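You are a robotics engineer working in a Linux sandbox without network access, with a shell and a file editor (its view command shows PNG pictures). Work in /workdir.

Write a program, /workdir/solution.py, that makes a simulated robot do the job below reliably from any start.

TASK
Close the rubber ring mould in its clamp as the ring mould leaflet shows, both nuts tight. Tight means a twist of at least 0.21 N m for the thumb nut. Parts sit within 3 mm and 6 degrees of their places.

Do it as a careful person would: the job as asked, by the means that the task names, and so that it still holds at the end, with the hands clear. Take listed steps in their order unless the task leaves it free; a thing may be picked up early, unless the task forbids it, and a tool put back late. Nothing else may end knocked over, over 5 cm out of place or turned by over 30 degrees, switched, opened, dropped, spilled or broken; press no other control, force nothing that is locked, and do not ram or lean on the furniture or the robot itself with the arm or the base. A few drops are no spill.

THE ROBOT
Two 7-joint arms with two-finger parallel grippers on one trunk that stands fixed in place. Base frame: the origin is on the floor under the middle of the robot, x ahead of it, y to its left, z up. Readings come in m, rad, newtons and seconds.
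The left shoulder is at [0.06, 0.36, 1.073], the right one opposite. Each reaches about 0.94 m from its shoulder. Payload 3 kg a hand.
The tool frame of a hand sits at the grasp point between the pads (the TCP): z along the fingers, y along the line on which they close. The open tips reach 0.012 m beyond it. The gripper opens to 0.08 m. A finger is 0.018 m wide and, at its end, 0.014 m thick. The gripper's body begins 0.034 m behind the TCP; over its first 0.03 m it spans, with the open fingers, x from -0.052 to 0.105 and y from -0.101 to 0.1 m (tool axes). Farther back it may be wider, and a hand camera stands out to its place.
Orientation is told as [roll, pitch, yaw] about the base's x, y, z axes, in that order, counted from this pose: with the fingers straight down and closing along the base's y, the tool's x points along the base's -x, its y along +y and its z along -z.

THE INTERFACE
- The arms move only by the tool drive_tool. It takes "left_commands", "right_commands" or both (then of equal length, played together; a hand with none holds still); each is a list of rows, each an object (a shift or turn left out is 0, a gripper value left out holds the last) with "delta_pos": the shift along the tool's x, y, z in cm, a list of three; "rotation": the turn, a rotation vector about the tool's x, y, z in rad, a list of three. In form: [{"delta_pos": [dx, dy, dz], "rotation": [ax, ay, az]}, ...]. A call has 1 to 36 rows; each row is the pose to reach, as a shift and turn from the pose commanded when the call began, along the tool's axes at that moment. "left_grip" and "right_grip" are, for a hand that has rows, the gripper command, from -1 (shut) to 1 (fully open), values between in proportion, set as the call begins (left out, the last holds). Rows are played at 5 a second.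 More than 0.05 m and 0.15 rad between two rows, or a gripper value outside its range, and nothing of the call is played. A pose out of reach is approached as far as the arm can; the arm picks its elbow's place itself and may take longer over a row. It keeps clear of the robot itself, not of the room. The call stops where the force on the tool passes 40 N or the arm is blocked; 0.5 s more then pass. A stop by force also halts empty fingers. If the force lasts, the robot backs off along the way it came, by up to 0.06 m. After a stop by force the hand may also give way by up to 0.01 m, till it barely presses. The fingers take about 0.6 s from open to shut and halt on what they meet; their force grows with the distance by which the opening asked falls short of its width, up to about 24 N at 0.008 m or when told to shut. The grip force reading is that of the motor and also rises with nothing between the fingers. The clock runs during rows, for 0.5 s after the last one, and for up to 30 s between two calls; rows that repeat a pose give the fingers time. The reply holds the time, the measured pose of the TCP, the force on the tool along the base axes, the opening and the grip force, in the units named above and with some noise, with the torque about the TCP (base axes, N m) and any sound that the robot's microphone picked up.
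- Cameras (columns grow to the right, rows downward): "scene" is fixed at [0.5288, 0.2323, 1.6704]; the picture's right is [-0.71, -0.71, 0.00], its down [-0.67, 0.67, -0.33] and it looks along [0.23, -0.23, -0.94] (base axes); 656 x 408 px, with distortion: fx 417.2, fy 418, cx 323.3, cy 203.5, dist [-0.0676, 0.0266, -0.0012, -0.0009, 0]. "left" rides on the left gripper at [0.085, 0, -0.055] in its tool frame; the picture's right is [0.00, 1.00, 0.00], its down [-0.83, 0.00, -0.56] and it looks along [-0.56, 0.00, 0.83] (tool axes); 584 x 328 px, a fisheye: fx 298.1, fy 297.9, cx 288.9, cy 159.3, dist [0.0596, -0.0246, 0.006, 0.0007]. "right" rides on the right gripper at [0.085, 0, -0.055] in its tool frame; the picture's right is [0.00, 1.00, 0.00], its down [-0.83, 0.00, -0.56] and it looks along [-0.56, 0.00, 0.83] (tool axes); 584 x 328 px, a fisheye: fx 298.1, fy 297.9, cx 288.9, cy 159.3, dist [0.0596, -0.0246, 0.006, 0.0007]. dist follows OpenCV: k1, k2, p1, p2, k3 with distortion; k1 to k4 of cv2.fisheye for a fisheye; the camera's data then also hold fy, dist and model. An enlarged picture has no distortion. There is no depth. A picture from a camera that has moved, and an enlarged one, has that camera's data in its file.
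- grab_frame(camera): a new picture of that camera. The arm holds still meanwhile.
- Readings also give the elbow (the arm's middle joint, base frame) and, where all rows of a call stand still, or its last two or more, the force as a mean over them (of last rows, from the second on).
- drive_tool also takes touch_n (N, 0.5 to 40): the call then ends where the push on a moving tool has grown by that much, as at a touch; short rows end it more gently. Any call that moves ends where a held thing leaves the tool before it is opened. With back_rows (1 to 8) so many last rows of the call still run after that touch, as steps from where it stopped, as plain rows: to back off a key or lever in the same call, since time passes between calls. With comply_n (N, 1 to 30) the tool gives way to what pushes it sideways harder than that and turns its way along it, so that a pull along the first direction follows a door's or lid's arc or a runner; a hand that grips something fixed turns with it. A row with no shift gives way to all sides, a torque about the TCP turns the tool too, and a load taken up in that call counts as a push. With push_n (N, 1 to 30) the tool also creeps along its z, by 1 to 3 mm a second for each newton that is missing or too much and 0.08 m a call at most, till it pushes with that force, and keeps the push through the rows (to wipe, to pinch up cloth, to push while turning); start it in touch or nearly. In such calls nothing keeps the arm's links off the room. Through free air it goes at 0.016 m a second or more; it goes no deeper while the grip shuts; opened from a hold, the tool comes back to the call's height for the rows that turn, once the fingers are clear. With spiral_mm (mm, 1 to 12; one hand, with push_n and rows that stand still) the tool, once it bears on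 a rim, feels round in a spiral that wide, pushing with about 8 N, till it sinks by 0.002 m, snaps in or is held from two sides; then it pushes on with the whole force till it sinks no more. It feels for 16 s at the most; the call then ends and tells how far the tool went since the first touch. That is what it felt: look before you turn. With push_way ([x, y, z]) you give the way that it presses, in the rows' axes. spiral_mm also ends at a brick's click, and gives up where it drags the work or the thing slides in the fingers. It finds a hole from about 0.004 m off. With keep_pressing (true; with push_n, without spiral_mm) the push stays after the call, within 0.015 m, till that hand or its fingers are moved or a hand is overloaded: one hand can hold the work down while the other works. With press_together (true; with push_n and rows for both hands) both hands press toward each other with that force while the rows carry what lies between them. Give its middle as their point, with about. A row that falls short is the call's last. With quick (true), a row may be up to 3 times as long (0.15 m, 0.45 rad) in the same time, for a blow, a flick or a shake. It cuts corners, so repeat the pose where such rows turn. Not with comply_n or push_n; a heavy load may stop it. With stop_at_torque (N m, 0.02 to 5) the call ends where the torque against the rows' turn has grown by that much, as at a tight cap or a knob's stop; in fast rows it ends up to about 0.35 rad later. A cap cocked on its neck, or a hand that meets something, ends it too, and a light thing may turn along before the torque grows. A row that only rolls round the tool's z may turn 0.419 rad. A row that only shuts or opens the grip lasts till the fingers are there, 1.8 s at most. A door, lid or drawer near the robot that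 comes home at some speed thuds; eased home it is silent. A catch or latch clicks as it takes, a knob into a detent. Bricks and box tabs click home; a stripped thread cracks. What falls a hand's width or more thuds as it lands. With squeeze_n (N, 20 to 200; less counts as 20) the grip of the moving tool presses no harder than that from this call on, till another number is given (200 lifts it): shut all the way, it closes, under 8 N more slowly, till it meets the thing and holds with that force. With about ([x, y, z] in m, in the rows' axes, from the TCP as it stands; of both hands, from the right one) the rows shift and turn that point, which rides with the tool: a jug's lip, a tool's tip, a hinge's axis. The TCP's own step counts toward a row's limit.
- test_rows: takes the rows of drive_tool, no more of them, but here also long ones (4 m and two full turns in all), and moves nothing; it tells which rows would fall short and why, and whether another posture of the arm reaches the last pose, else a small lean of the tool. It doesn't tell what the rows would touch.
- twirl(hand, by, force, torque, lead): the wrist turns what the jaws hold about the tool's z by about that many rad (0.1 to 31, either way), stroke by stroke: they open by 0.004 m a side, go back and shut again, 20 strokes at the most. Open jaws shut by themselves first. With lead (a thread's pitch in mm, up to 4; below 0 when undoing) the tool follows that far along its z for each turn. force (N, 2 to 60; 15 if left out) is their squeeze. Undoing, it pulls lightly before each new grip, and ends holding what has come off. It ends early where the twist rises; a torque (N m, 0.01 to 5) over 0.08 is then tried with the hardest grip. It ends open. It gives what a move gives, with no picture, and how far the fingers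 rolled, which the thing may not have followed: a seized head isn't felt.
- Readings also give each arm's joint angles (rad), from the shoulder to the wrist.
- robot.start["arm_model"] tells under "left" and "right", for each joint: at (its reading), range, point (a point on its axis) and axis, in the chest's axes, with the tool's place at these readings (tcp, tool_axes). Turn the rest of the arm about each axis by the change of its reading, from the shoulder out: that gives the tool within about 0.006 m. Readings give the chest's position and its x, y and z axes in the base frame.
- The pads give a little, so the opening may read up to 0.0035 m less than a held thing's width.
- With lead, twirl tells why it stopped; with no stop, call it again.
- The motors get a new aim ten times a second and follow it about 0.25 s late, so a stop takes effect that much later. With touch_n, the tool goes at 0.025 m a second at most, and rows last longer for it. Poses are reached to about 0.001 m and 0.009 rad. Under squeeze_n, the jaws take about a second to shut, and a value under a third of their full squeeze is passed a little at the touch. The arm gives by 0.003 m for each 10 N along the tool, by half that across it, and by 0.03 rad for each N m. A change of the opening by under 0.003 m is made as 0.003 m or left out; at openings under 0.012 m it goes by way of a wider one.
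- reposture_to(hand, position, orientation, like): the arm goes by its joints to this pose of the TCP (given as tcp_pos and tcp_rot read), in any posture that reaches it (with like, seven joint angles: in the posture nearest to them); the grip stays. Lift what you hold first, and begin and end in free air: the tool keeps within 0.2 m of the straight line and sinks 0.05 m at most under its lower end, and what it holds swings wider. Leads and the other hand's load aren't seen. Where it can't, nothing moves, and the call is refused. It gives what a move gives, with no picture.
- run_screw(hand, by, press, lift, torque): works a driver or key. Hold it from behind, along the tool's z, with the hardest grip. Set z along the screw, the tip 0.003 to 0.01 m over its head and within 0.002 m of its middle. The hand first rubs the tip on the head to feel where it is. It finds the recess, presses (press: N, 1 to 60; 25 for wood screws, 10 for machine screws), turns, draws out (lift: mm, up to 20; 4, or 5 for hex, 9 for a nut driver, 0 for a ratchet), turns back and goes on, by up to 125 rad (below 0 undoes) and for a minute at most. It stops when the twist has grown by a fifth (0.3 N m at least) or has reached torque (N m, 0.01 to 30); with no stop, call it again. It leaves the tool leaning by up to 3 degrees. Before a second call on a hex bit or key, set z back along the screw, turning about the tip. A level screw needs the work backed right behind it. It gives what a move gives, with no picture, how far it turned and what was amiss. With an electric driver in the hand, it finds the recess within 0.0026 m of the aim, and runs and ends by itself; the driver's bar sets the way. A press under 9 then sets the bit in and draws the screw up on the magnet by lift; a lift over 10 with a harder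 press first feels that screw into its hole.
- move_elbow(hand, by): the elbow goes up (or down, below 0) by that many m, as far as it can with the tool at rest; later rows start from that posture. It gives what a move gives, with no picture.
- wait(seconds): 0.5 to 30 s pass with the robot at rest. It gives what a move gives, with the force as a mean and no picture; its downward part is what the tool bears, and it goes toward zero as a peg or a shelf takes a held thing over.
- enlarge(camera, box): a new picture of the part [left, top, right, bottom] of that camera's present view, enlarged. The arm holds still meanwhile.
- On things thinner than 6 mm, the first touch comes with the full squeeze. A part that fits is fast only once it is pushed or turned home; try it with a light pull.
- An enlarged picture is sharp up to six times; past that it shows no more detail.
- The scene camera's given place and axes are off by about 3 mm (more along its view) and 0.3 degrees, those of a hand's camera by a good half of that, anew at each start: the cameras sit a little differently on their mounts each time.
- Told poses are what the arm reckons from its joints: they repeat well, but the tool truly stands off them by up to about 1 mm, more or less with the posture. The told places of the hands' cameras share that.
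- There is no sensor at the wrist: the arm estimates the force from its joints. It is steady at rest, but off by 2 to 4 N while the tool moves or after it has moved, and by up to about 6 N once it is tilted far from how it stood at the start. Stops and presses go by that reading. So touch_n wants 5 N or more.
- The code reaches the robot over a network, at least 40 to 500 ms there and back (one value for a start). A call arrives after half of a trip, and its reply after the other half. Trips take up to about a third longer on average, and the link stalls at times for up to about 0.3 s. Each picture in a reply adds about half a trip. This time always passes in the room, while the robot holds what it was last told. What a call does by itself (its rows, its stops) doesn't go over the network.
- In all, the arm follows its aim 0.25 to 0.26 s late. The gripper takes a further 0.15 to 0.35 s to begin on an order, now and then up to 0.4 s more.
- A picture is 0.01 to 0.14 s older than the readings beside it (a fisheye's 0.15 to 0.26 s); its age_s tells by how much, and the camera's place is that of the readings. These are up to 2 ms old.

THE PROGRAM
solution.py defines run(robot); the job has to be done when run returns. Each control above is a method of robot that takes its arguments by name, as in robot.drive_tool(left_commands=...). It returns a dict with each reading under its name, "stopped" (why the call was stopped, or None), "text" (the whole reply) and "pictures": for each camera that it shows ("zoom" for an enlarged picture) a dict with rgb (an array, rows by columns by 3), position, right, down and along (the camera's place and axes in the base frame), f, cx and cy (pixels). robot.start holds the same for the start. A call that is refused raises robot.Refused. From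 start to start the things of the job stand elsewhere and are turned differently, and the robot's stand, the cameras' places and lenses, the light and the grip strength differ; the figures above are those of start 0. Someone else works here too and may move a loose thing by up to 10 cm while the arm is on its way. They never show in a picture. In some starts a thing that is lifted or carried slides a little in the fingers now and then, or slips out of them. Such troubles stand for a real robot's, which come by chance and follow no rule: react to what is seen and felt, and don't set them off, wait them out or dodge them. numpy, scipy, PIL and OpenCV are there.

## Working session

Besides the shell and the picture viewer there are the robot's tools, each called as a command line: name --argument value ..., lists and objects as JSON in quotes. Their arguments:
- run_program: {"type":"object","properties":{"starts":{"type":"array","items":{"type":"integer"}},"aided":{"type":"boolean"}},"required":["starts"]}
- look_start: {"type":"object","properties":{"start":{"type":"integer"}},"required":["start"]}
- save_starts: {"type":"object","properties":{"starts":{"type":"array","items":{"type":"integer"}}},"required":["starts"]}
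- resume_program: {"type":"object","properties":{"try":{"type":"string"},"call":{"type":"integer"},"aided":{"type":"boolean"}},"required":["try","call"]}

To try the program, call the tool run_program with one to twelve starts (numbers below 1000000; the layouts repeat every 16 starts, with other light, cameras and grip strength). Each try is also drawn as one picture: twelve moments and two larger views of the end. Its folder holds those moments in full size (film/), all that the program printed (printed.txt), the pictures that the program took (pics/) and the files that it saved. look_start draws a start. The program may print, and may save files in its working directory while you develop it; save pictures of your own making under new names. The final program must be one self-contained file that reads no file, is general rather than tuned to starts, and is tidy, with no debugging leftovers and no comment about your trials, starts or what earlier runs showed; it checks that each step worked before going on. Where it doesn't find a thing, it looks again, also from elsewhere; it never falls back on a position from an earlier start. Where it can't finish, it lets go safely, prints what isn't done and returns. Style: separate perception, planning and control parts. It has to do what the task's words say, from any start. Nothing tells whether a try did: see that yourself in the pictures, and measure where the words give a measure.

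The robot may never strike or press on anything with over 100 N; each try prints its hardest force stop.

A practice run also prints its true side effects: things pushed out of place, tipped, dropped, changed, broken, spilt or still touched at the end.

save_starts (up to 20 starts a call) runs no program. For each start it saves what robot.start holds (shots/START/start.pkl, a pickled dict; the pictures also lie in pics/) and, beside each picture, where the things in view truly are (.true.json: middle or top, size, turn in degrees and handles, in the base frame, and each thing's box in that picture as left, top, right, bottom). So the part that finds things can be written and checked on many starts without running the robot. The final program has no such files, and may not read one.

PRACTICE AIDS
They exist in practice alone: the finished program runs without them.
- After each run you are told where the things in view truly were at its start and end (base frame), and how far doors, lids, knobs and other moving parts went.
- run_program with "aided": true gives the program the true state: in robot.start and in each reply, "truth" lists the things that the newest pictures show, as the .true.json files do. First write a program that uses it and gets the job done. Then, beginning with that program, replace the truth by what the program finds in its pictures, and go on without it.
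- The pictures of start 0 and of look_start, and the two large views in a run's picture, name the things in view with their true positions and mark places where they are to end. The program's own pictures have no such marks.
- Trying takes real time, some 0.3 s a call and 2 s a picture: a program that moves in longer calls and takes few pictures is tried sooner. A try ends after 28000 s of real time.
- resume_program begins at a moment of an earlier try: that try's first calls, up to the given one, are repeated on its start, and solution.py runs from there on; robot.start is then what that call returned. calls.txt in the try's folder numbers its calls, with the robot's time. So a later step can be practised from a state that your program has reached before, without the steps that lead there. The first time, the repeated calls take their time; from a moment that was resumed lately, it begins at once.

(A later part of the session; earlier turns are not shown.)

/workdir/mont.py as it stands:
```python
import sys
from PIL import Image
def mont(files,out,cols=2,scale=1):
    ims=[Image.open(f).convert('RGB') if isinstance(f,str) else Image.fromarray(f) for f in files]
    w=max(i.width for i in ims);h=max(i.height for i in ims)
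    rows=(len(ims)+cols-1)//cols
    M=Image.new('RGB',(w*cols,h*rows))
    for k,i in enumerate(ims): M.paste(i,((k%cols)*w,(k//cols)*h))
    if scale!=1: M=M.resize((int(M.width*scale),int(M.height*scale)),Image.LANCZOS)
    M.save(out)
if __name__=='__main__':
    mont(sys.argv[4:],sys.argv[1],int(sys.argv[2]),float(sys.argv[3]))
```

View /workdir/v/a.png

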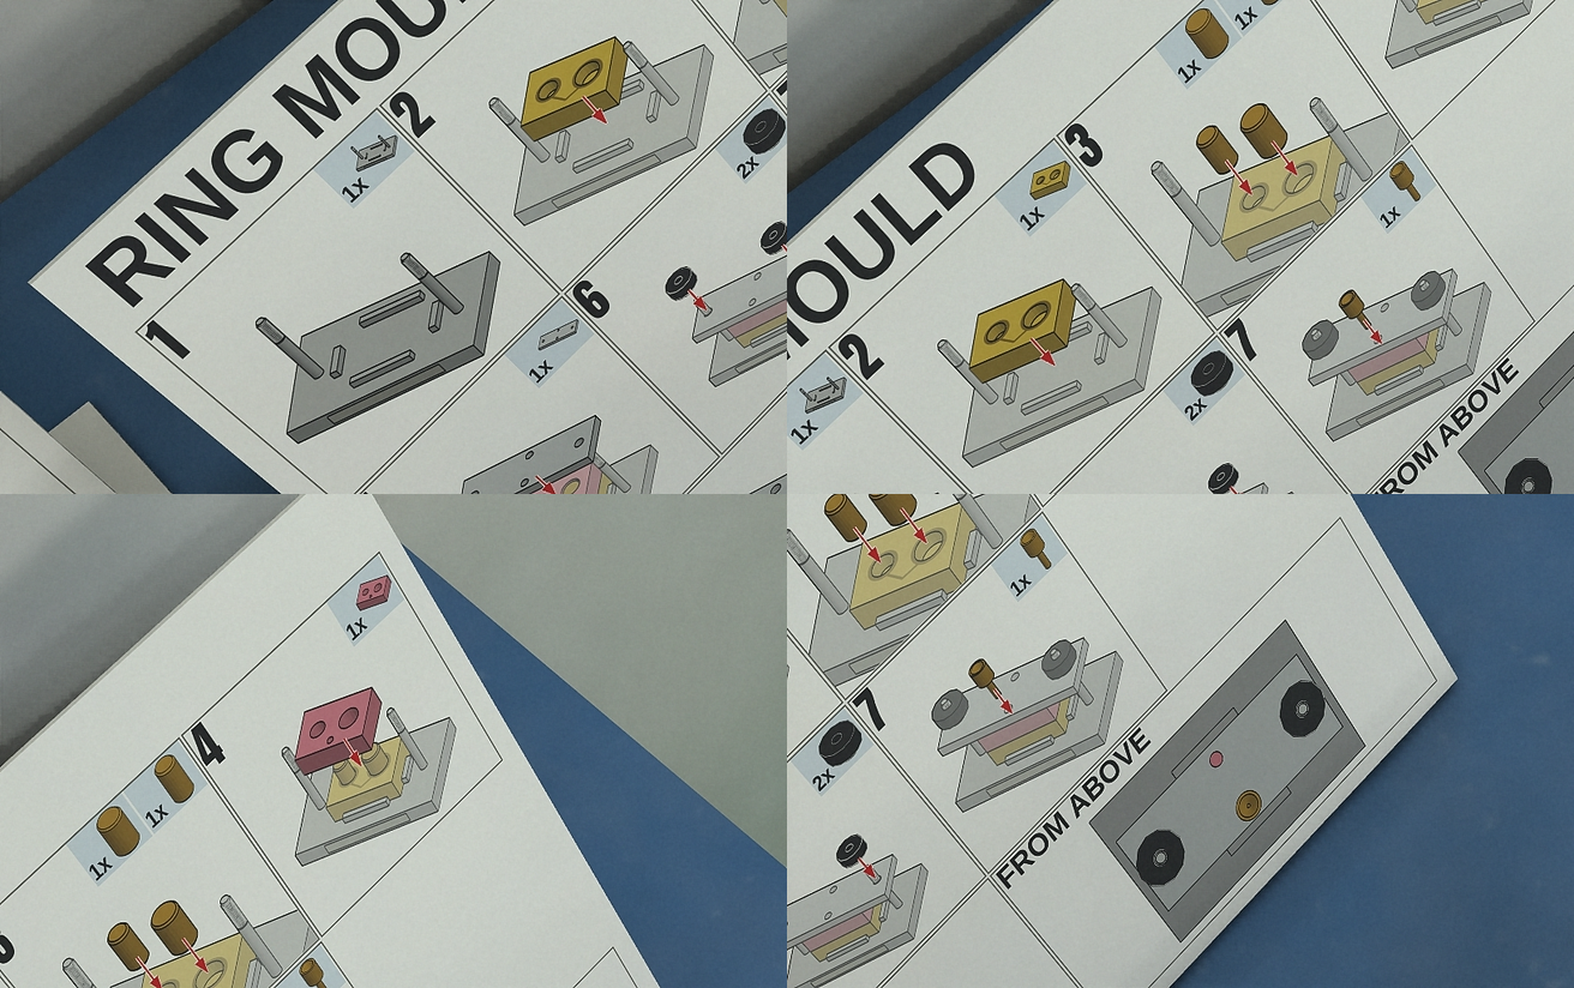

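View /workdir/v/b.png

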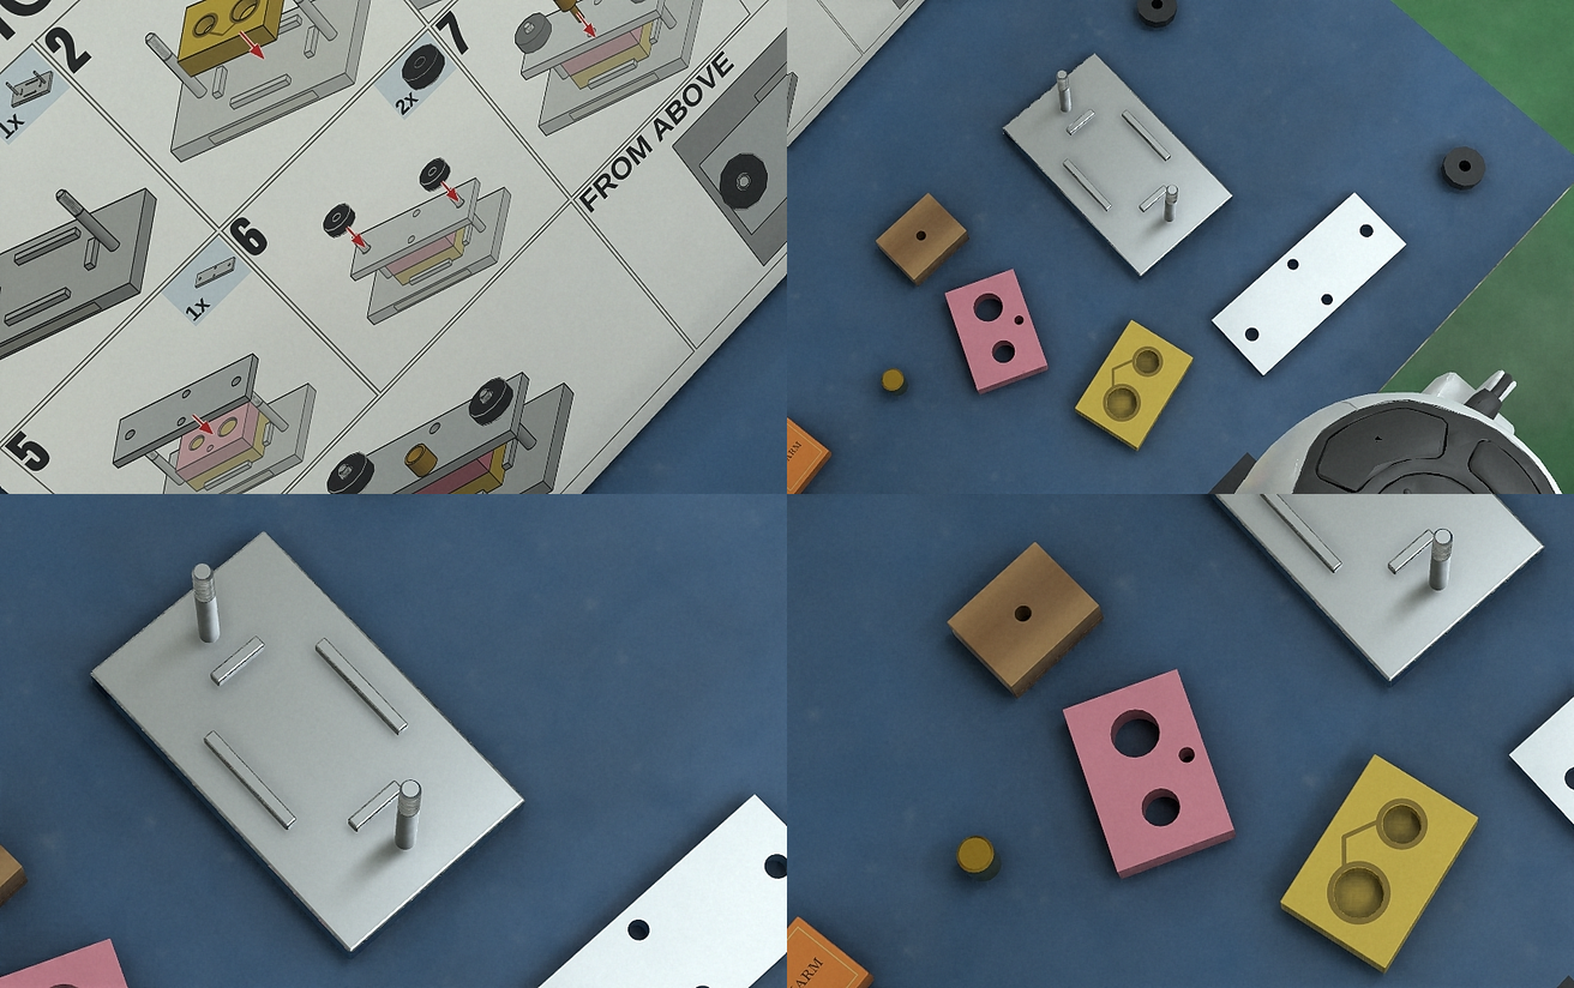

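```bash
cd /workdir; python3 - <<'E'
import pickle,json,numpy as np
from mont import mont
ims=[]
for s in range(16):
    d=pickle.load(open(f'shots/{s}/start.pkl','rb'))
    ims.append(d['pictures']['scene']['rgb'])
    T={}
    for c in('scene','left','right'):
        for t in json.load(open(f'shots/{s}/pics/000_{c}.true.json'))['things']:
            T[(t['name'],tuple(t['centre']))]=t
    print('== start',s,'chest',d['chest position'],'L',d['left_tcp_pos'],'R',d['right_tcp_pos'], 'cam',d['pictures']['scene']['position'],d['pictures']['scene']['along'])
    for k,t in sorted(T.items()):
        if 'size' in t: print('   ',t['name'],t['centre'],t['size'],t['yaw'],t['tilt'],t['foot_top_z'])
for i in range(4): mont(ims[4*i:4*i+4],f'v/s{i}.png',2,1.2)
E
```

```text
== start 0 chest [0.0001, 0.0001, 1.0729] L [0.4919, 0.1623, 1.049] R [0.5118, -0.1964, 1.0024] cam [0.5288 0.2323 1.6704] [ 0.2328 -0.2319 -0.9445]
    black case [0.68, 0.31, 0.749] [0.038, 0.038, 0.018] -94.0 0 [0.74, 0.758]
    brass sprue bush [0.835, -0.176, 0.757] [0.016, 0.016, 0.034] 112.0 0 [0.74, 0.774]
    bush block [0.82, 0.14, 0.75] [0.05, 0.04, 0.02] -90.0 0 [0.74, 0.76]
    mould clamp [0.764, 0.002, 0.776] [0.15, 0.09, 0.072] -3.0 0 [0.74, 0.812]
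    orange case [0.77, 0.305, 0.749] [0.038, 0.038, 0.018] -82.0 0 [0.74, 0.758]
    pink mould half [0.736, 0.148, 0.748] [0.072, 0.05, 0.016] -25.0 0 [0.74, 0.756]
    pressure plate [0.606, -0.031, 0.744] [0.14, 0.052, 0.008] -93.0 0 [0.74, 0.748]
    slim brass core [0.758, 0.222, 0.751] [0.015, 0.015, 0.023] -47.0 0 [0.74, 0.763]
    stout brass core [0.607, 0.304, 0.751] [0.02, 0.02, 0.023] -114.0 0 [0.74, 0.763]
    thumb nut [0.584, -0.17, 0.747] [0.03, 0.03, 0.015] -52.0 0 [0.74, 0.755]
    thumb nut [0.83, -0.106, 0.747] [0.03, 0.03, 0.015] -139.0 0 [0.74, 0.755]
    yellow mould half [0.642, 0.108, 0.748] [0.072, 0.05, 0.016] 103.0 0 [0.74, 0.756]
== start 1 chest [0.0001, -0.0001, 1.0731] L [0.637, 0.1964, 0.9921] R [0.489, -0.2759, 1.0419] cam [0.3631 0.7712 1.4194] [ 0.1958 -0.7481 -0.6341]
    black case [0.53, 0.36, 0.749] [0.038, 0.038, 0.018] -94.0 0 [0.74, 0.758]
    brass sprue bush [0.638, -0.107, 0.757] [0.016, 0.016, 0.034] 61.0 0 [0.74, 0.774]
    bush block [0.67, 0.19, 0.75] [0.05, 0.04, 0.02] -90.0 0 [0.74, 0.76]
    mould clamp [0.663, 0.028, 0.776] [0.15, 0.09, 0.072] 5.0 0 [0.74, 0.812]
    orange case [0.62, 0.355, 0.749] [0.038, 0.038, 0.018] -82.0 0 [0.74, 0.758]
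    pink mould half [0.424, -0.088, 0.748] [0.072, 0.05, 0.016] 105.0 0 [0.74, 0.756]
    pressure plate [0.469, 0.055, 0.744] [0.14, 0.052, 0.008] -95.0 0 [0.74, 0.748]
    ring mould leaflet [0.906, 0.15, 0.873] [0.42, 0.193, 0.265] -97.0 0 [0.74, 1.005]
    slim brass core [0.504, -0.087, 0.751] [0.015, 0.015, 0.023] -56.0 0 [0.74, 0.763]
    stout brass core [0.625, 0.294, 0.751] [0.02, 0.02, 0.023] 83.0 0 [0.74, 0.763]
    thumb nut [0.513, 0.183, 0.747] [0.03, 0.03, 0.015] -101.0 0 [0.74, 0.755]
    thumb nut [0.566, -0.069, 0.747] [0.03, 0.03, 0.015] -145.0 0 [0.74, 0.755]
    yellow mould half [0.503, 0.28, 0.748] [0.072, 0.05, 0.016] 40.0 0 [0.74, 0.756]
== start 2 chest [-0.0, 0.0001, 1.0731] L [0.4915, 0.2161, 1.0444] R [0.6618, -0.2176, 1.0546] cam [ 0.3529 -0.7044  1.0462] [ 0.2548  0.9487 -0.1873]
    black case [0.53, 0.36, 0.749] [0.038, 0.038, 0.018] -94.0 0 [0.74, 0.758]
    brass sprue bush [0.689, 0.057, 0.757] [0.016, 0.016, 0.034] -16.0 0 [0.74, 0.774]
    bush block [0.67, 0.19, 0.75] [0.05, 0.04, 0.02] -90.0 0 [0.74, 0.76]
    mould clamp [0.579, 0.035, 0.776] [0.15, 0.09, 0.072] 106.0 0 [0.74, 0.812]
    orange case [0.62, 0.355, 0.749] [0.038, 0.038, 0.018] -82.0 0 [0.74, 0.758]
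    pink mould half [0.561, -0.114, 0.748] [0.072, 0.05, 0.016] 122.0 0 [0.74, 0.756]
    pressure plate [0.429, 0.04, 0.744] [0.14, 0.052, 0.008] -86.0 0 [0.74, 0.748]
    ring mould leaflet [0.881, 0.103, 0.873] [0.42, 0.193, 0.265] -84.0 0 [0.74, 1.005]
    slim brass core [0.694, 0.099, 0.751] [0.015, 0.015, 0.023] -44.0 0 [0.74, 0.763]
    stout brass core [0.678, -0.107, 0.751] [0.02, 0.02, 0.023] -40.0 0 [0.74, 0.763]
    thumb nut [0.445, 0.262, 0.747] [0.03, 0.03, 0.015] -129.0 0 [0.74, 0.755]
    thumb nut [0.472, -0.084, 0.747] [0.03, 0.03, 0.015] 164.0 0 [0.74, 0.755]
    yellow mould half [0.528, 0.251, 0.748] [0.072, 0.05, 0.016] -147.0 0 [0.74, 0.756]
== start 3 chest [-0.0002, -0.0002, 1.073] L [0.4795, 0.0734, 1.0432] R [0.4543, -0.3082, 1.062] cam [ 0.4943 -0.3058  1.7393] [ 0.0203  0.2764 -0.9608]
    black case [0.53, 0.26, 0.749] [0.038, 0.038, 0.018] -94.0 0 [0.74, 0.758]
    brass sprue bush [0.703, -0.001, 0.757] [0.016, 0.016, 0.034] 166.0 0 [0.74, 0.774]
    bush block [0.67, 0.09, 0.75] [0.05, 0.04, 0.02] -90.0 0 [0.74, 0.76]
    mould clamp [0.559, -0.043, 0.776] [0.15, 0.09, 0.072] 38.0 0 [0.74, 0.812]
    orange case [0.62, 0.255, 0.749] [0.038, 0.038, 0.018] -82.0 0 [0.74, 0.758]
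    pink mould half [0.632, -0.213, 0.748] [0.072, 0.05, 0.016] 62.0 0 [0.74, 0.756]
    pressure plate [0.608, 0.179, 0.744] [0.14, 0.052, 0.008] 179.0 0 [0.74, 0.748]
    slim brass core [0.396, -0.037, 0.751] [0.015, 0.015, 0.023] -170.0 0 [0.74, 0.763]
    stout brass core [0.689, -0.122, 0.751] [0.02, 0.02, 0.023] 23.0 0 [0.74, 0.763]
    thumb nut [0.519, -0.217, 0.747] [0.03, 0.03, 0.015] 164.0 0 [0.74, 0.755]
    thumb nut [0.564, 0.09, 0.747] [0.03, 0.03, 0.015] 109.0 0 [0.74, 0.755]
    yellow mould half [0.479, 0.184, 0.748] [0.072, 0.05, 0.016] -167.0 0 [0.74, 0.756]
== start 4 chest [0.0002, 0.0, 1.0733] L [0.5446, 0.2819, 1.002] R [0.6193, -0.1989, 1.0572] cam [0.4134 0.0026 1.7531] [ 0.2196  0.0902 -0.9714]
    black case [0.58, 0.41, 0.749] [0.038, 0.038, 0.018] -94.0 0 [0.74, 0.758]
    brass sprue bush [0.527, 0.129, 0.757] [0.016, 0.016, 0.034] -31.0 0 [0.74, 0.774]
    bush block [0.72, 0.24, 0.75] [0.05, 0.04, 0.02] -90.0 0 [0.74, 0.76]
    mould clamp [0.729, 0.117, 0.776] [0.15, 0.09, 0.072] 162.0 0 [0.74, 0.812]
    orange case [0.67, 0.405, 0.749] [0.038, 0.038, 0.018] -82.0 0 [0.74, 0.758]
    pink mould half [0.7, -0.009, 0.748] [0.072, 0.05, 0.016] 68.0 0 [0.74, 0.756]
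    pressure plate [0.554, 0.004, 0.744] [0.14, 0.052, 0.008] -71.0 0 [0.74, 0.748]
    slim brass core [0.779, 0.254, 0.751] [0.015, 0.015, 0.023] -33.0 0 [0.74, 0.763]
    stout brass core [0.817, 0.241, 0.751] [0.02, 0.02, 0.023] 173.0 0 [0.74, 0.763]
    thumb nut [0.469, -0.045, 0.747] [0.03, 0.03, 0.015] -11.0 0 [0.74, 0.755]
    thumb nut [0.508, -0.106, 0.747] [0.03, 0.03, 0.015] 20.0 0 [0.74, 0.755]
    yellow mould half [0.507, 0.245, 0.748] [0.072, 0.05, 0.016] -46.0 0 [0.74, 0.756]
== start 5 chest [-0.0, 0.0, 1.073] L [0.4925, 0.2699, 1.0965] R [0.6068, -0.1495, 1.0759] cam [0.5416 0.3628 1.7324] [ 0.2151 -0.2546 -0.9428]
    black case [0.68, 0.41, 0.749] [0.038, 0.038, 0.018] -94.0 0 [0.74, 0.758]
    brass sprue bush [0.642, 0.185, 0.757] [0.016, 0.016, 0.034] -60.0 0 [0.74, 0.774]
    mould clamp [0.743, -0.032, 0.776] [0.15, 0.09, 0.072] 165.0 0 [0.74, 0.812]
    pink mould half [0.706, 0.101, 0.748] [0.072, 0.05, 0.016] 86.0 0 [0.74, 0.756]
    pressure plate [0.568, 0.151, 0.744] [0.14, 0.052, 0.008] -78.0 0 [0.74, 0.748]
    slim brass core [0.747, 0.318, 0.751] [0.015, 0.015, 0.023] -178.0 0 [0.74, 0.763]
    stout brass core [0.902, 0.154, 0.751] [0.02, 0.02, 0.023] 166.0 0 [0.74, 0.763]
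    thumb nut [0.6, -0.105, 0.747] [0.03, 0.03, 0.015] 52.0 0 [0.74, 0.755]
    thumb nut [0.75, 0.214, 0.747] [0.03, 0.03, 0.015] 41.0 0 [0.74, 0.755]
    yellow mould half [0.675, 0.309, 0.748] [0.072, 0.05, 0.016] -71.0 0 [0.74, 0.756]
== start 6 chest [0.0001, -0.0001, 1.073] L [0.623, 0.2625, 1.0372] R [0.4839, -0.2497, 1.0189] cam [ 0.5381 -0.0272  1.7384] [ 0.1366  0.0528 -0.9892]
    black case [0.63, 0.26, 0.749] [0.038, 0.038, 0.018] -94.0 0 [0.74, 0.758]
    brass sprue bush [0.87, 0.13, 0.757] [0.016, 0.016, 0.034] -90.0 0 [0.74, 0.774]
    mould clamp [0.759, -0.02, 0.776] [0.15, 0.09, 0.072] -164.0 0 [0.74, 0.812]
    orange case [0.72, 0.255, 0.749] [0.038, 0.038, 0.018] -82.0 0 [0.74, 0.758]
    pink mould half [0.602, -0.073, 0.748] [0.072, 0.05, 0.016] 81.0 0 [0.74, 0.756]
    pressure plate [0.513, -0.064, 0.744] [0.14, 0.052, 0.008] 102.0 0 [0.74, 0.748]
    slim brass core [0.578, 0.089, 0.751] [0.015, 0.015, 0.023] 96.0 0 [0.74, 0.763]
    stout brass core [0.642, 0.057, 0.751] [0.02, 0.02, 0.023] 145.0 0 [0.74, 0.763]
    thumb nut [0.545, -0.212, 0.747] [0.03, 0.03, 0.015] -30.0 0 [0.74, 0.755]
    thumb nut [0.711, -0.238, 0.747] [0.03, 0.03, 0.015] -47.0 0 [0.74, 0.755]
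    white card box [0.668, 0.45, 0.741] [0.173, 0.123, 0.003] -90.0 0 [0.74, 0.743]
    yellow mould half [0.795, -0.171, 0.748] [0.072, 0.05, 0.016] -78.0 0 [0.74, 0.756]
== start 7 chest [-0.0, 0.0001, 1.073] L [0.4748, 0.235, 0.9942] R [0.5382, -0.2182, 1.0353] cam [ 0.2587 -0.0269  1.7195] [ 0.3273  0.1498 -0.933 ]
    black case [0.53, 0.31, 0.749] [0.038, 0.038, 0.018] -94.0 0 [0.74, 0.758]
    brass sprue bush [0.71, 0.204, 0.757] [0.016, 0.016, 0.034] 140.0 0 [0.74, 0.774]
    bush block [0.67, 0.14, 0.75] [0.05, 0.04, 0.02] -90.0 0 [0.74, 0.76]
    mould clamp [0.688, 0.02, 0.776] [0.15, 0.09, 0.072] -165.0 0 [0.74, 0.812]
    orange case [0.62, 0.305, 0.749] [0.038, 0.038, 0.018] -82.0 0 [0.74, 0.758]
    pink mould half [0.62, -0.116, 0.748] [0.072, 0.05, 0.016] -41.0 0 [0.74, 0.756]
    pressure plate [0.475, 0.147, 0.744] [0.14, 0.052, 0.008] -81.0 0 [0.74, 0.748]
    slim brass core [0.458, 0.262, 0.751] [0.015, 0.015, 0.023] -91.0 0 [0.74, 0.763]
    stout brass core [0.543, -0.119, 0.751] [0.02, 0.02, 0.023] 146.0 0 [0.74, 0.763]
    thumb nut [0.471, -0.136, 0.747] [0.03, 0.03, 0.015] -5.0 0 [0.74, 0.755]
    thumb nut [0.745, -0.182, 0.747] [0.03, 0.03, 0.015] 157.0 0 [0.74, 0.755]
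    yellow mould half [0.543, -0.004, 0.748] [0.072, 0.05, 0.016] 15.0 0 [0.74, 0.756]
== start 8 chest [0.0001, 0.0001, 1.073] L [0.6538, 0.1645, 0.9936] R [0.495, -0.3119, 1.0625] cam [ 0.2541 -0.7962  1.07  ] [ 0.3412  0.9195 -0.1954]
    black case [0.53, 0.31, 0.749] [0.038, 0.038, 0.018] -94.0 0 [0.74, 0.758]
    brass sprue bush [0.637, -0.117, 0.757] [0.016, 0.016, 0.034] -92.0 0 [0.74, 0.774]
    bush block [0.67, 0.14, 0.75] [0.05, 0.04, 0.02] -90.0 0 [0.74, 0.76]
    mould clamp [0.567, 0.009, 0.776] [0.15, 0.09, 0.072] -114.0 0 [0.74, 0.812]
    orange case [0.62, 0.305, 0.749] [0.038, 0.038, 0.018] -82.0 0 [0.74, 0.758]
    pink mould half [0.714, -0.097, 0.748] [0.072, 0.05, 0.016] -52.0 0 [0.74, 0.756]
    pressure plate [0.414, 0.083, 0.744] [0.14, 0.052, 0.008] 80.0 0 [0.74, 0.748]
    ring mould leaflet [0.887, 0.107, 0.873] [0.42, 0.193, 0.265] -92.0 0 [0.74, 1.005]
    slim brass core [0.707, 0.05, 0.751] [0.015, 0.015, 0.023] -46.0 0 [0.74, 0.763]
    stout brass core [0.462, -0.139, 0.751] [0.02, 0.02, 0.023] 25.0 0 [0.74, 0.763]
    thumb nut [0.417, -0.087, 0.747] [0.03, 0.03, 0.015] 27.0 0 [0.74, 0.755]
    thumb nut [0.575, -0.171, 0.747] [0.03, 0.03, 0.015] -150.0 0 [0.74, 0.755]
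    yellow mould half [0.711, 0.236, 0.748] [0.072, 0.05, 0.016] -19.0 0 [0.74, 0.756]
== start 9 chest [-0.0001, 0.0001, 1.0728] L [0.6168, 0.2575, 1.0787] R [0.5995, -0.147, 1.0208] cam [0.5305 0.0469 1.7212] [ 0.0987  0.0063 -0.9951]
    black case [0.63, 0.36, 0.749] [0.038, 0.038, 0.018] -94.0 0 [0.74, 0.758]
    brass sprue bush [0.588, 0.124, 0.757] [0.016, 0.016, 0.034] -15.0 0 [0.74, 0.774]
    bush block [0.77, 0.19, 0.75] [0.05, 0.04, 0.02] -90.0 0 [0.74, 0.76]
    mould clamp [0.725, 0.063, 0.776] [0.15, 0.09, 0.072] -87.0 0 [0.74, 0.812]
    orange case [0.72, 0.355, 0.749] [0.038, 0.038, 0.018] -82.0 0 [0.74, 0.758]
    pink mould half [0.728, -0.109, 0.748] [0.072, 0.05, 0.016] 93.0 0 [0.74, 0.756]
    pressure plate [0.625, 0.238, 0.744] [0.14, 0.052, 0.008] -118.0 0 [0.74, 0.748]
    slim brass core [0.809, 0.039, 0.751] [0.015, 0.015, 0.023] -24.0 0 [0.74, 0.763]
    stout brass core [0.506, 0.238, 0.751] [0.02, 0.02, 0.023] -26.0 0 [0.74, 0.763]
    thumb nut [0.547, -0.118, 0.747] [0.03, 0.03, 0.015] 142.0 0 [0.74, 0.755]
    thumb nut [0.811, 0.121, 0.747] [0.03, 0.03, 0.015] 45.0 0 [0.74, 0.755]
    yellow mould half [0.534, 0.032, 0.748] [0.072, 0.05, 0.016] -69.0 0 [0.74, 0.756]
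== start 10 chest [-0.0, 0.0, 1.0731] L [0.4983, 0.2711, 1.0742] R [0.4919, -0.1619, 1.0036] cam [0.43   0.1271 1.754 ] [ 0.2177 -0.1581 -0.9631]
    black case [0.58, 0.41, 0.749] [0.038, 0.038, 0.018] -94.0 0 [0.74, 0.758]
    brass sprue bush [0.803, 0.242, 0.757] [0.016, 0.016, 0.034] -175.0 0 [0.74, 0.774]
    bush block [0.72, 0.24, 0.75] [0.05, 0.04, 0.02] -90.0 0 [0.74, 0.76]
    mould clamp [0.636, 0.106, 0.776] [0.15, 0.09, 0.072] -84.0 0 [0.74, 0.812]
    orange case [0.67, 0.405, 0.749] [0.038, 0.038, 0.018] -82.0 0 [0.74, 0.758]
    pink mould half [0.743, 0.002, 0.748] [0.072, 0.05, 0.016] -79.0 0 [0.74, 0.756]
    pressure plate [0.534, 0.029, 0.744] [0.14, 0.052, 0.008] 90.0 0 [0.74, 0.748]
    slim brass core [0.478, -0.056, 0.751] [0.015, 0.015, 0.023] -135.0 0 [0.74, 0.763]
    stout brass core [0.597, 0.277, 0.751] [0.02, 0.02, 0.023] -164.0 0 [0.74, 0.763]
    thumb nut [0.516, 0.157, 0.747] [0.03, 0.03, 0.015] 70.0 0 [0.74, 0.755]
    thumb nut [0.65, -0.017, 0.747] [0.03, 0.03, 0.015] -163.0 0 [0.74, 0.755]
    yellow mould half [0.503, 0.242, 0.748] [0.072, 0.05, 0.016] 140.0 0 [0.74, 0.756]
== start 11 chest [0.0001, -0.0001, 1.0731] L [0.4785, 0.213, 1.0892] R [0.4702, -0.2167, 1.097] cam [0.3821 0.038  1.7415] [ 0.1877 -0.004  -0.9822]
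    black case [0.58, 0.31, 0.749] [0.038, 0.038, 0.018] -94.0 0 [0.74, 0.758]
    brass sprue bush [0.513, -0.034, 0.757] [0.016, 0.016, 0.034] -54.0 0 [0.74, 0.774]
    bush block [0.72, 0.14, 0.75] [0.05, 0.04, 0.02] -90.0 0 [0.74, 0.76]
    mould clamp [0.683, -0.018, 0.776] [0.15, 0.09, 0.072] -99.0 0 [0.74, 0.812]
    orange case [0.67, 0.305, 0.749] [0.038, 0.038, 0.018] -82.0 0 [0.74, 0.758]
    pink mould half [0.76, -0.158, 0.748] [0.072, 0.05, 0.016] -154.0 0 [0.74, 0.756]
    pressure plate [0.501, 0.021, 0.744] [0.14, 0.052, 0.008] -76.0 0 [0.74, 0.748]
    slim brass core [0.571, 0.056, 0.751] [0.015, 0.015, 0.023] -108.0 0 [0.74, 0.763]
    stout brass core [0.615, 0.206, 0.751] [0.02, 0.02, 0.023] 99.0 0 [0.74, 0.763]
    thumb nut [0.509, -0.196, 0.747] [0.03, 0.03, 0.015] 155.0 0 [0.74, 0.755]
    thumb nut [0.586, -0.044, 0.747] [0.03, 0.03, 0.015] 154.0 0 [0.74, 0.755]
    yellow mould half [0.725, 0.226, 0.748] [0.072, 0.05, 0.016] -105.0 0 [0.74, 0.756]
== start 12 chest [-0.0001, -0.0, 1.0729] L [0.4828, 0.0405, 0.9974] R [0.5416, -0.4377, 1.006] cam [ 0.1981 -0.3625  2.0553] [ 0.33    0.2042 -0.9216]
    black case [0.63, 0.21, 0.749] [0.038, 0.038, 0.018] -94.0 0 [0.74, 0.758]
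    brass sprue bush [0.573, -0.067, 0.757] [0.016, 0.016, 0.034] -160.0 0 [0.74, 0.774]
    bush block [0.77, 0.04, 0.75] [0.05, 0.04, 0.02] -90.0 0 [0.74, 0.76]
    mould clamp [0.694, -0.078, 0.776] [0.15, 0.09, 0.072] -88.0 0 [0.74, 0.812]
    orange case [0.72, 0.205, 0.749] [0.038, 0.038, 0.018] -82.0 0 [0.74, 0.758]
    pink mould half [0.542, -0.235, 0.748] [0.072, 0.05, 0.016] 172.0 0 [0.74, 0.756]
    pressure plate [0.817, -0.199, 0.744] [0.14, 0.052, 0.008] -97.0 0 [0.74, 0.748]
    slim brass core [0.617, -0.1, 0.751] [0.015, 0.015, 0.023] -31.0 0 [0.74, 0.763]
    stout brass core [0.575, -0.173, 0.751] [0.02, 0.02, 0.023] -58.0 0 [0.74, 0.763]
    thumb nut [0.51, -0.04, 0.747] [0.03, 0.03, 0.015] 25.0 0 [0.74, 0.755]
    thumb nut [0.617, -0.262, 0.747] [0.03, 0.03, 0.015] 4.0 0 [0.74, 0.755]
    yellow mould half [0.547, 0.078, 0.748] [0.072, 0.05, 0.016] -173.0 0 [0.74, 0.756]
== start 13 chest [0.0, -0.0, 1.0731] L [0.5869, 0.2919, 0.9968] R [0.5209, -0.2068, 1.0859] cam [ 0.4304 -0.135   1.6696] [ 0.2838  0.2477 -0.9263]
    black case [0.63, 0.31, 0.749] [0.038, 0.038, 0.018] -94.0 0 [0.74, 0.758]
    brass sprue bush [0.711, 0.153, 0.757] [0.016, 0.016, 0.034] 134.0 0 [0.74, 0.774]
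    mould clamp [0.695, 0.005, 0.776] [0.15, 0.09, 0.072] -99.0 0 [0.74, 0.812]
    orange case [0.72, 0.305, 0.749] [0.038, 0.038, 0.018] -82.0 0 [0.74, 0.758]
    pink mould half [0.792, -0.131, 0.748] [0.072, 0.05, 0.016] -94.0 0 [0.74, 0.756]
    pressure plate [0.516, 0.187, 0.744] [0.14, 0.052, 0.008] 107.0 0 [0.74, 0.748]
    slim brass core [0.615, 0.149, 0.751] [0.015, 0.015, 0.023] -56.0 0 [0.74, 0.763]
    stout brass core [0.527, -0.107, 0.751] [0.02, 0.02, 0.023] -22.0 0 [0.74, 0.763]
    thumb nut [0.573, -0.001, 0.747] [0.03, 0.03, 0.015] -131.0 0 [0.74, 0.755]
    thumb nut [0.817, -0.029, 0.747] [0.03, 0.03, 0.015] 23.0 0 [0.74, 0.755]
    yellow mould half [0.746, 0.225, 0.748] [0.072, 0.05, 0.016] -159.0 0 [0.74, 0.756]
== start 14 chest [-0.0, 0.0, 1.073] L [0.5692, 0.2272, 1.0022] R [0.4945, -0.2446, 1.0418] cam [ 0.2768 -0.0622  1.7297] [ 0.2772  0.0646 -0.9586]
    black case [0.53, 0.21, 0.749] [0.038, 0.038, 0.018] -94.0 0 [0.74, 0.758]
    brass sprue bush [0.434, 0.136, 0.757] [0.016, 0.016, 0.034] -38.0 0 [0.74, 0.774]
    mould clamp [0.63, -0.084, 0.776] [0.15, 0.09, 0.072] -90.0 0 [0.74, 0.812]
    orange case [0.62, 0.205, 0.749] [0.038, 0.038, 0.018] -82.0 0 [0.74, 0.758]
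    pink mould half [0.694, -0.223, 0.748] [0.072, 0.05, 0.016] -54.0 0 [0.74, 0.756]
    pressure plate [0.472, -0.291, 0.744] [0.14, 0.052, 0.008] 8.0 0 [0.74, 0.748]
    slim brass core [0.71, -0.025, 0.751] [0.015, 0.015, 0.023] -26.0 0 [0.74, 0.763]
    stout brass core [0.766, -0.081, 0.751] [0.02, 0.02, 0.023] -162.0 0 [0.74, 0.763]
    thumb nut [0.513, -0.054, 0.747] [0.03, 0.03, 0.015] -27.0 0 [0.74, 0.755]
    thumb nut [0.514, -0.142, 0.747] [0.03, 0.03, 0.015] 94.0 0 [0.74, 0.755]
    white card box [0.568, 0.4, 0.741] [0.173, 0.123, 0.003] -90.0 0 [0.74, 0.743]
    yellow mould half [0.559, 0.101, 0.748] [0.072, 0.05, 0.016] 46.0 0 [0.74, 0.756]
== start 15 chest [0.0001, 0.0, 1.0729] L [0.6388, 0.2502, 1.089] R [0.5538, -0.2529, 1.0786] cam [0.4561 0.0812 1.677 ] [ 0.328  -0.1252 -0.9363]
    black case [0.68, 0.26, 0.749] [0.038, 0.038, 0.018] -94.0 0 [0.74, 0.758]
    brass sprue bush [0.875, 0.102, 0.757] [0.016, 0.016, 0.034] 117.0 0 [0.74, 0.774]
    mould clamp [0.801, -0.061, 0.776] [0.15, 0.09, 0.072] 52.0 0 [0.74, 0.812]
    orange case [0.77, 0.255, 0.749] [0.038, 0.038, 0.018] -82.0 0 [0.74, 0.758]
    pink mould half [0.695, -0.216, 0.748] [0.072, 0.05, 0.016] -60.0 0 [0.74, 0.756]
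    pressure plate [0.666, -0.065, 0.744] [0.14, 0.052, 0.008] -96.0 0 [0.74, 0.748]
    slim brass core [0.793, 0.178, 0.751] [0.015, 0.015, 0.023] 157.0 0 [0.74, 0.763]
    stout brass core [0.577, 0.042, 0.751] [0.02, 0.02, 0.023] 163.0 0 [0.74, 0.763]
    thumb nut [0.589, -0.032, 0.747] [0.03, 0.03, 0.015] 140.0 0 [0.74, 0.755]
    thumb nut [0.654, 0.086, 0.747] [0.03, 0.03, 0.015] 113.0 0 [0.74, 0.755]
    yellow mould half [0.626, 0.181, 0.748] [0.072, 0.05, 0.016] 99.0 0 [0.74, 0.756]
```

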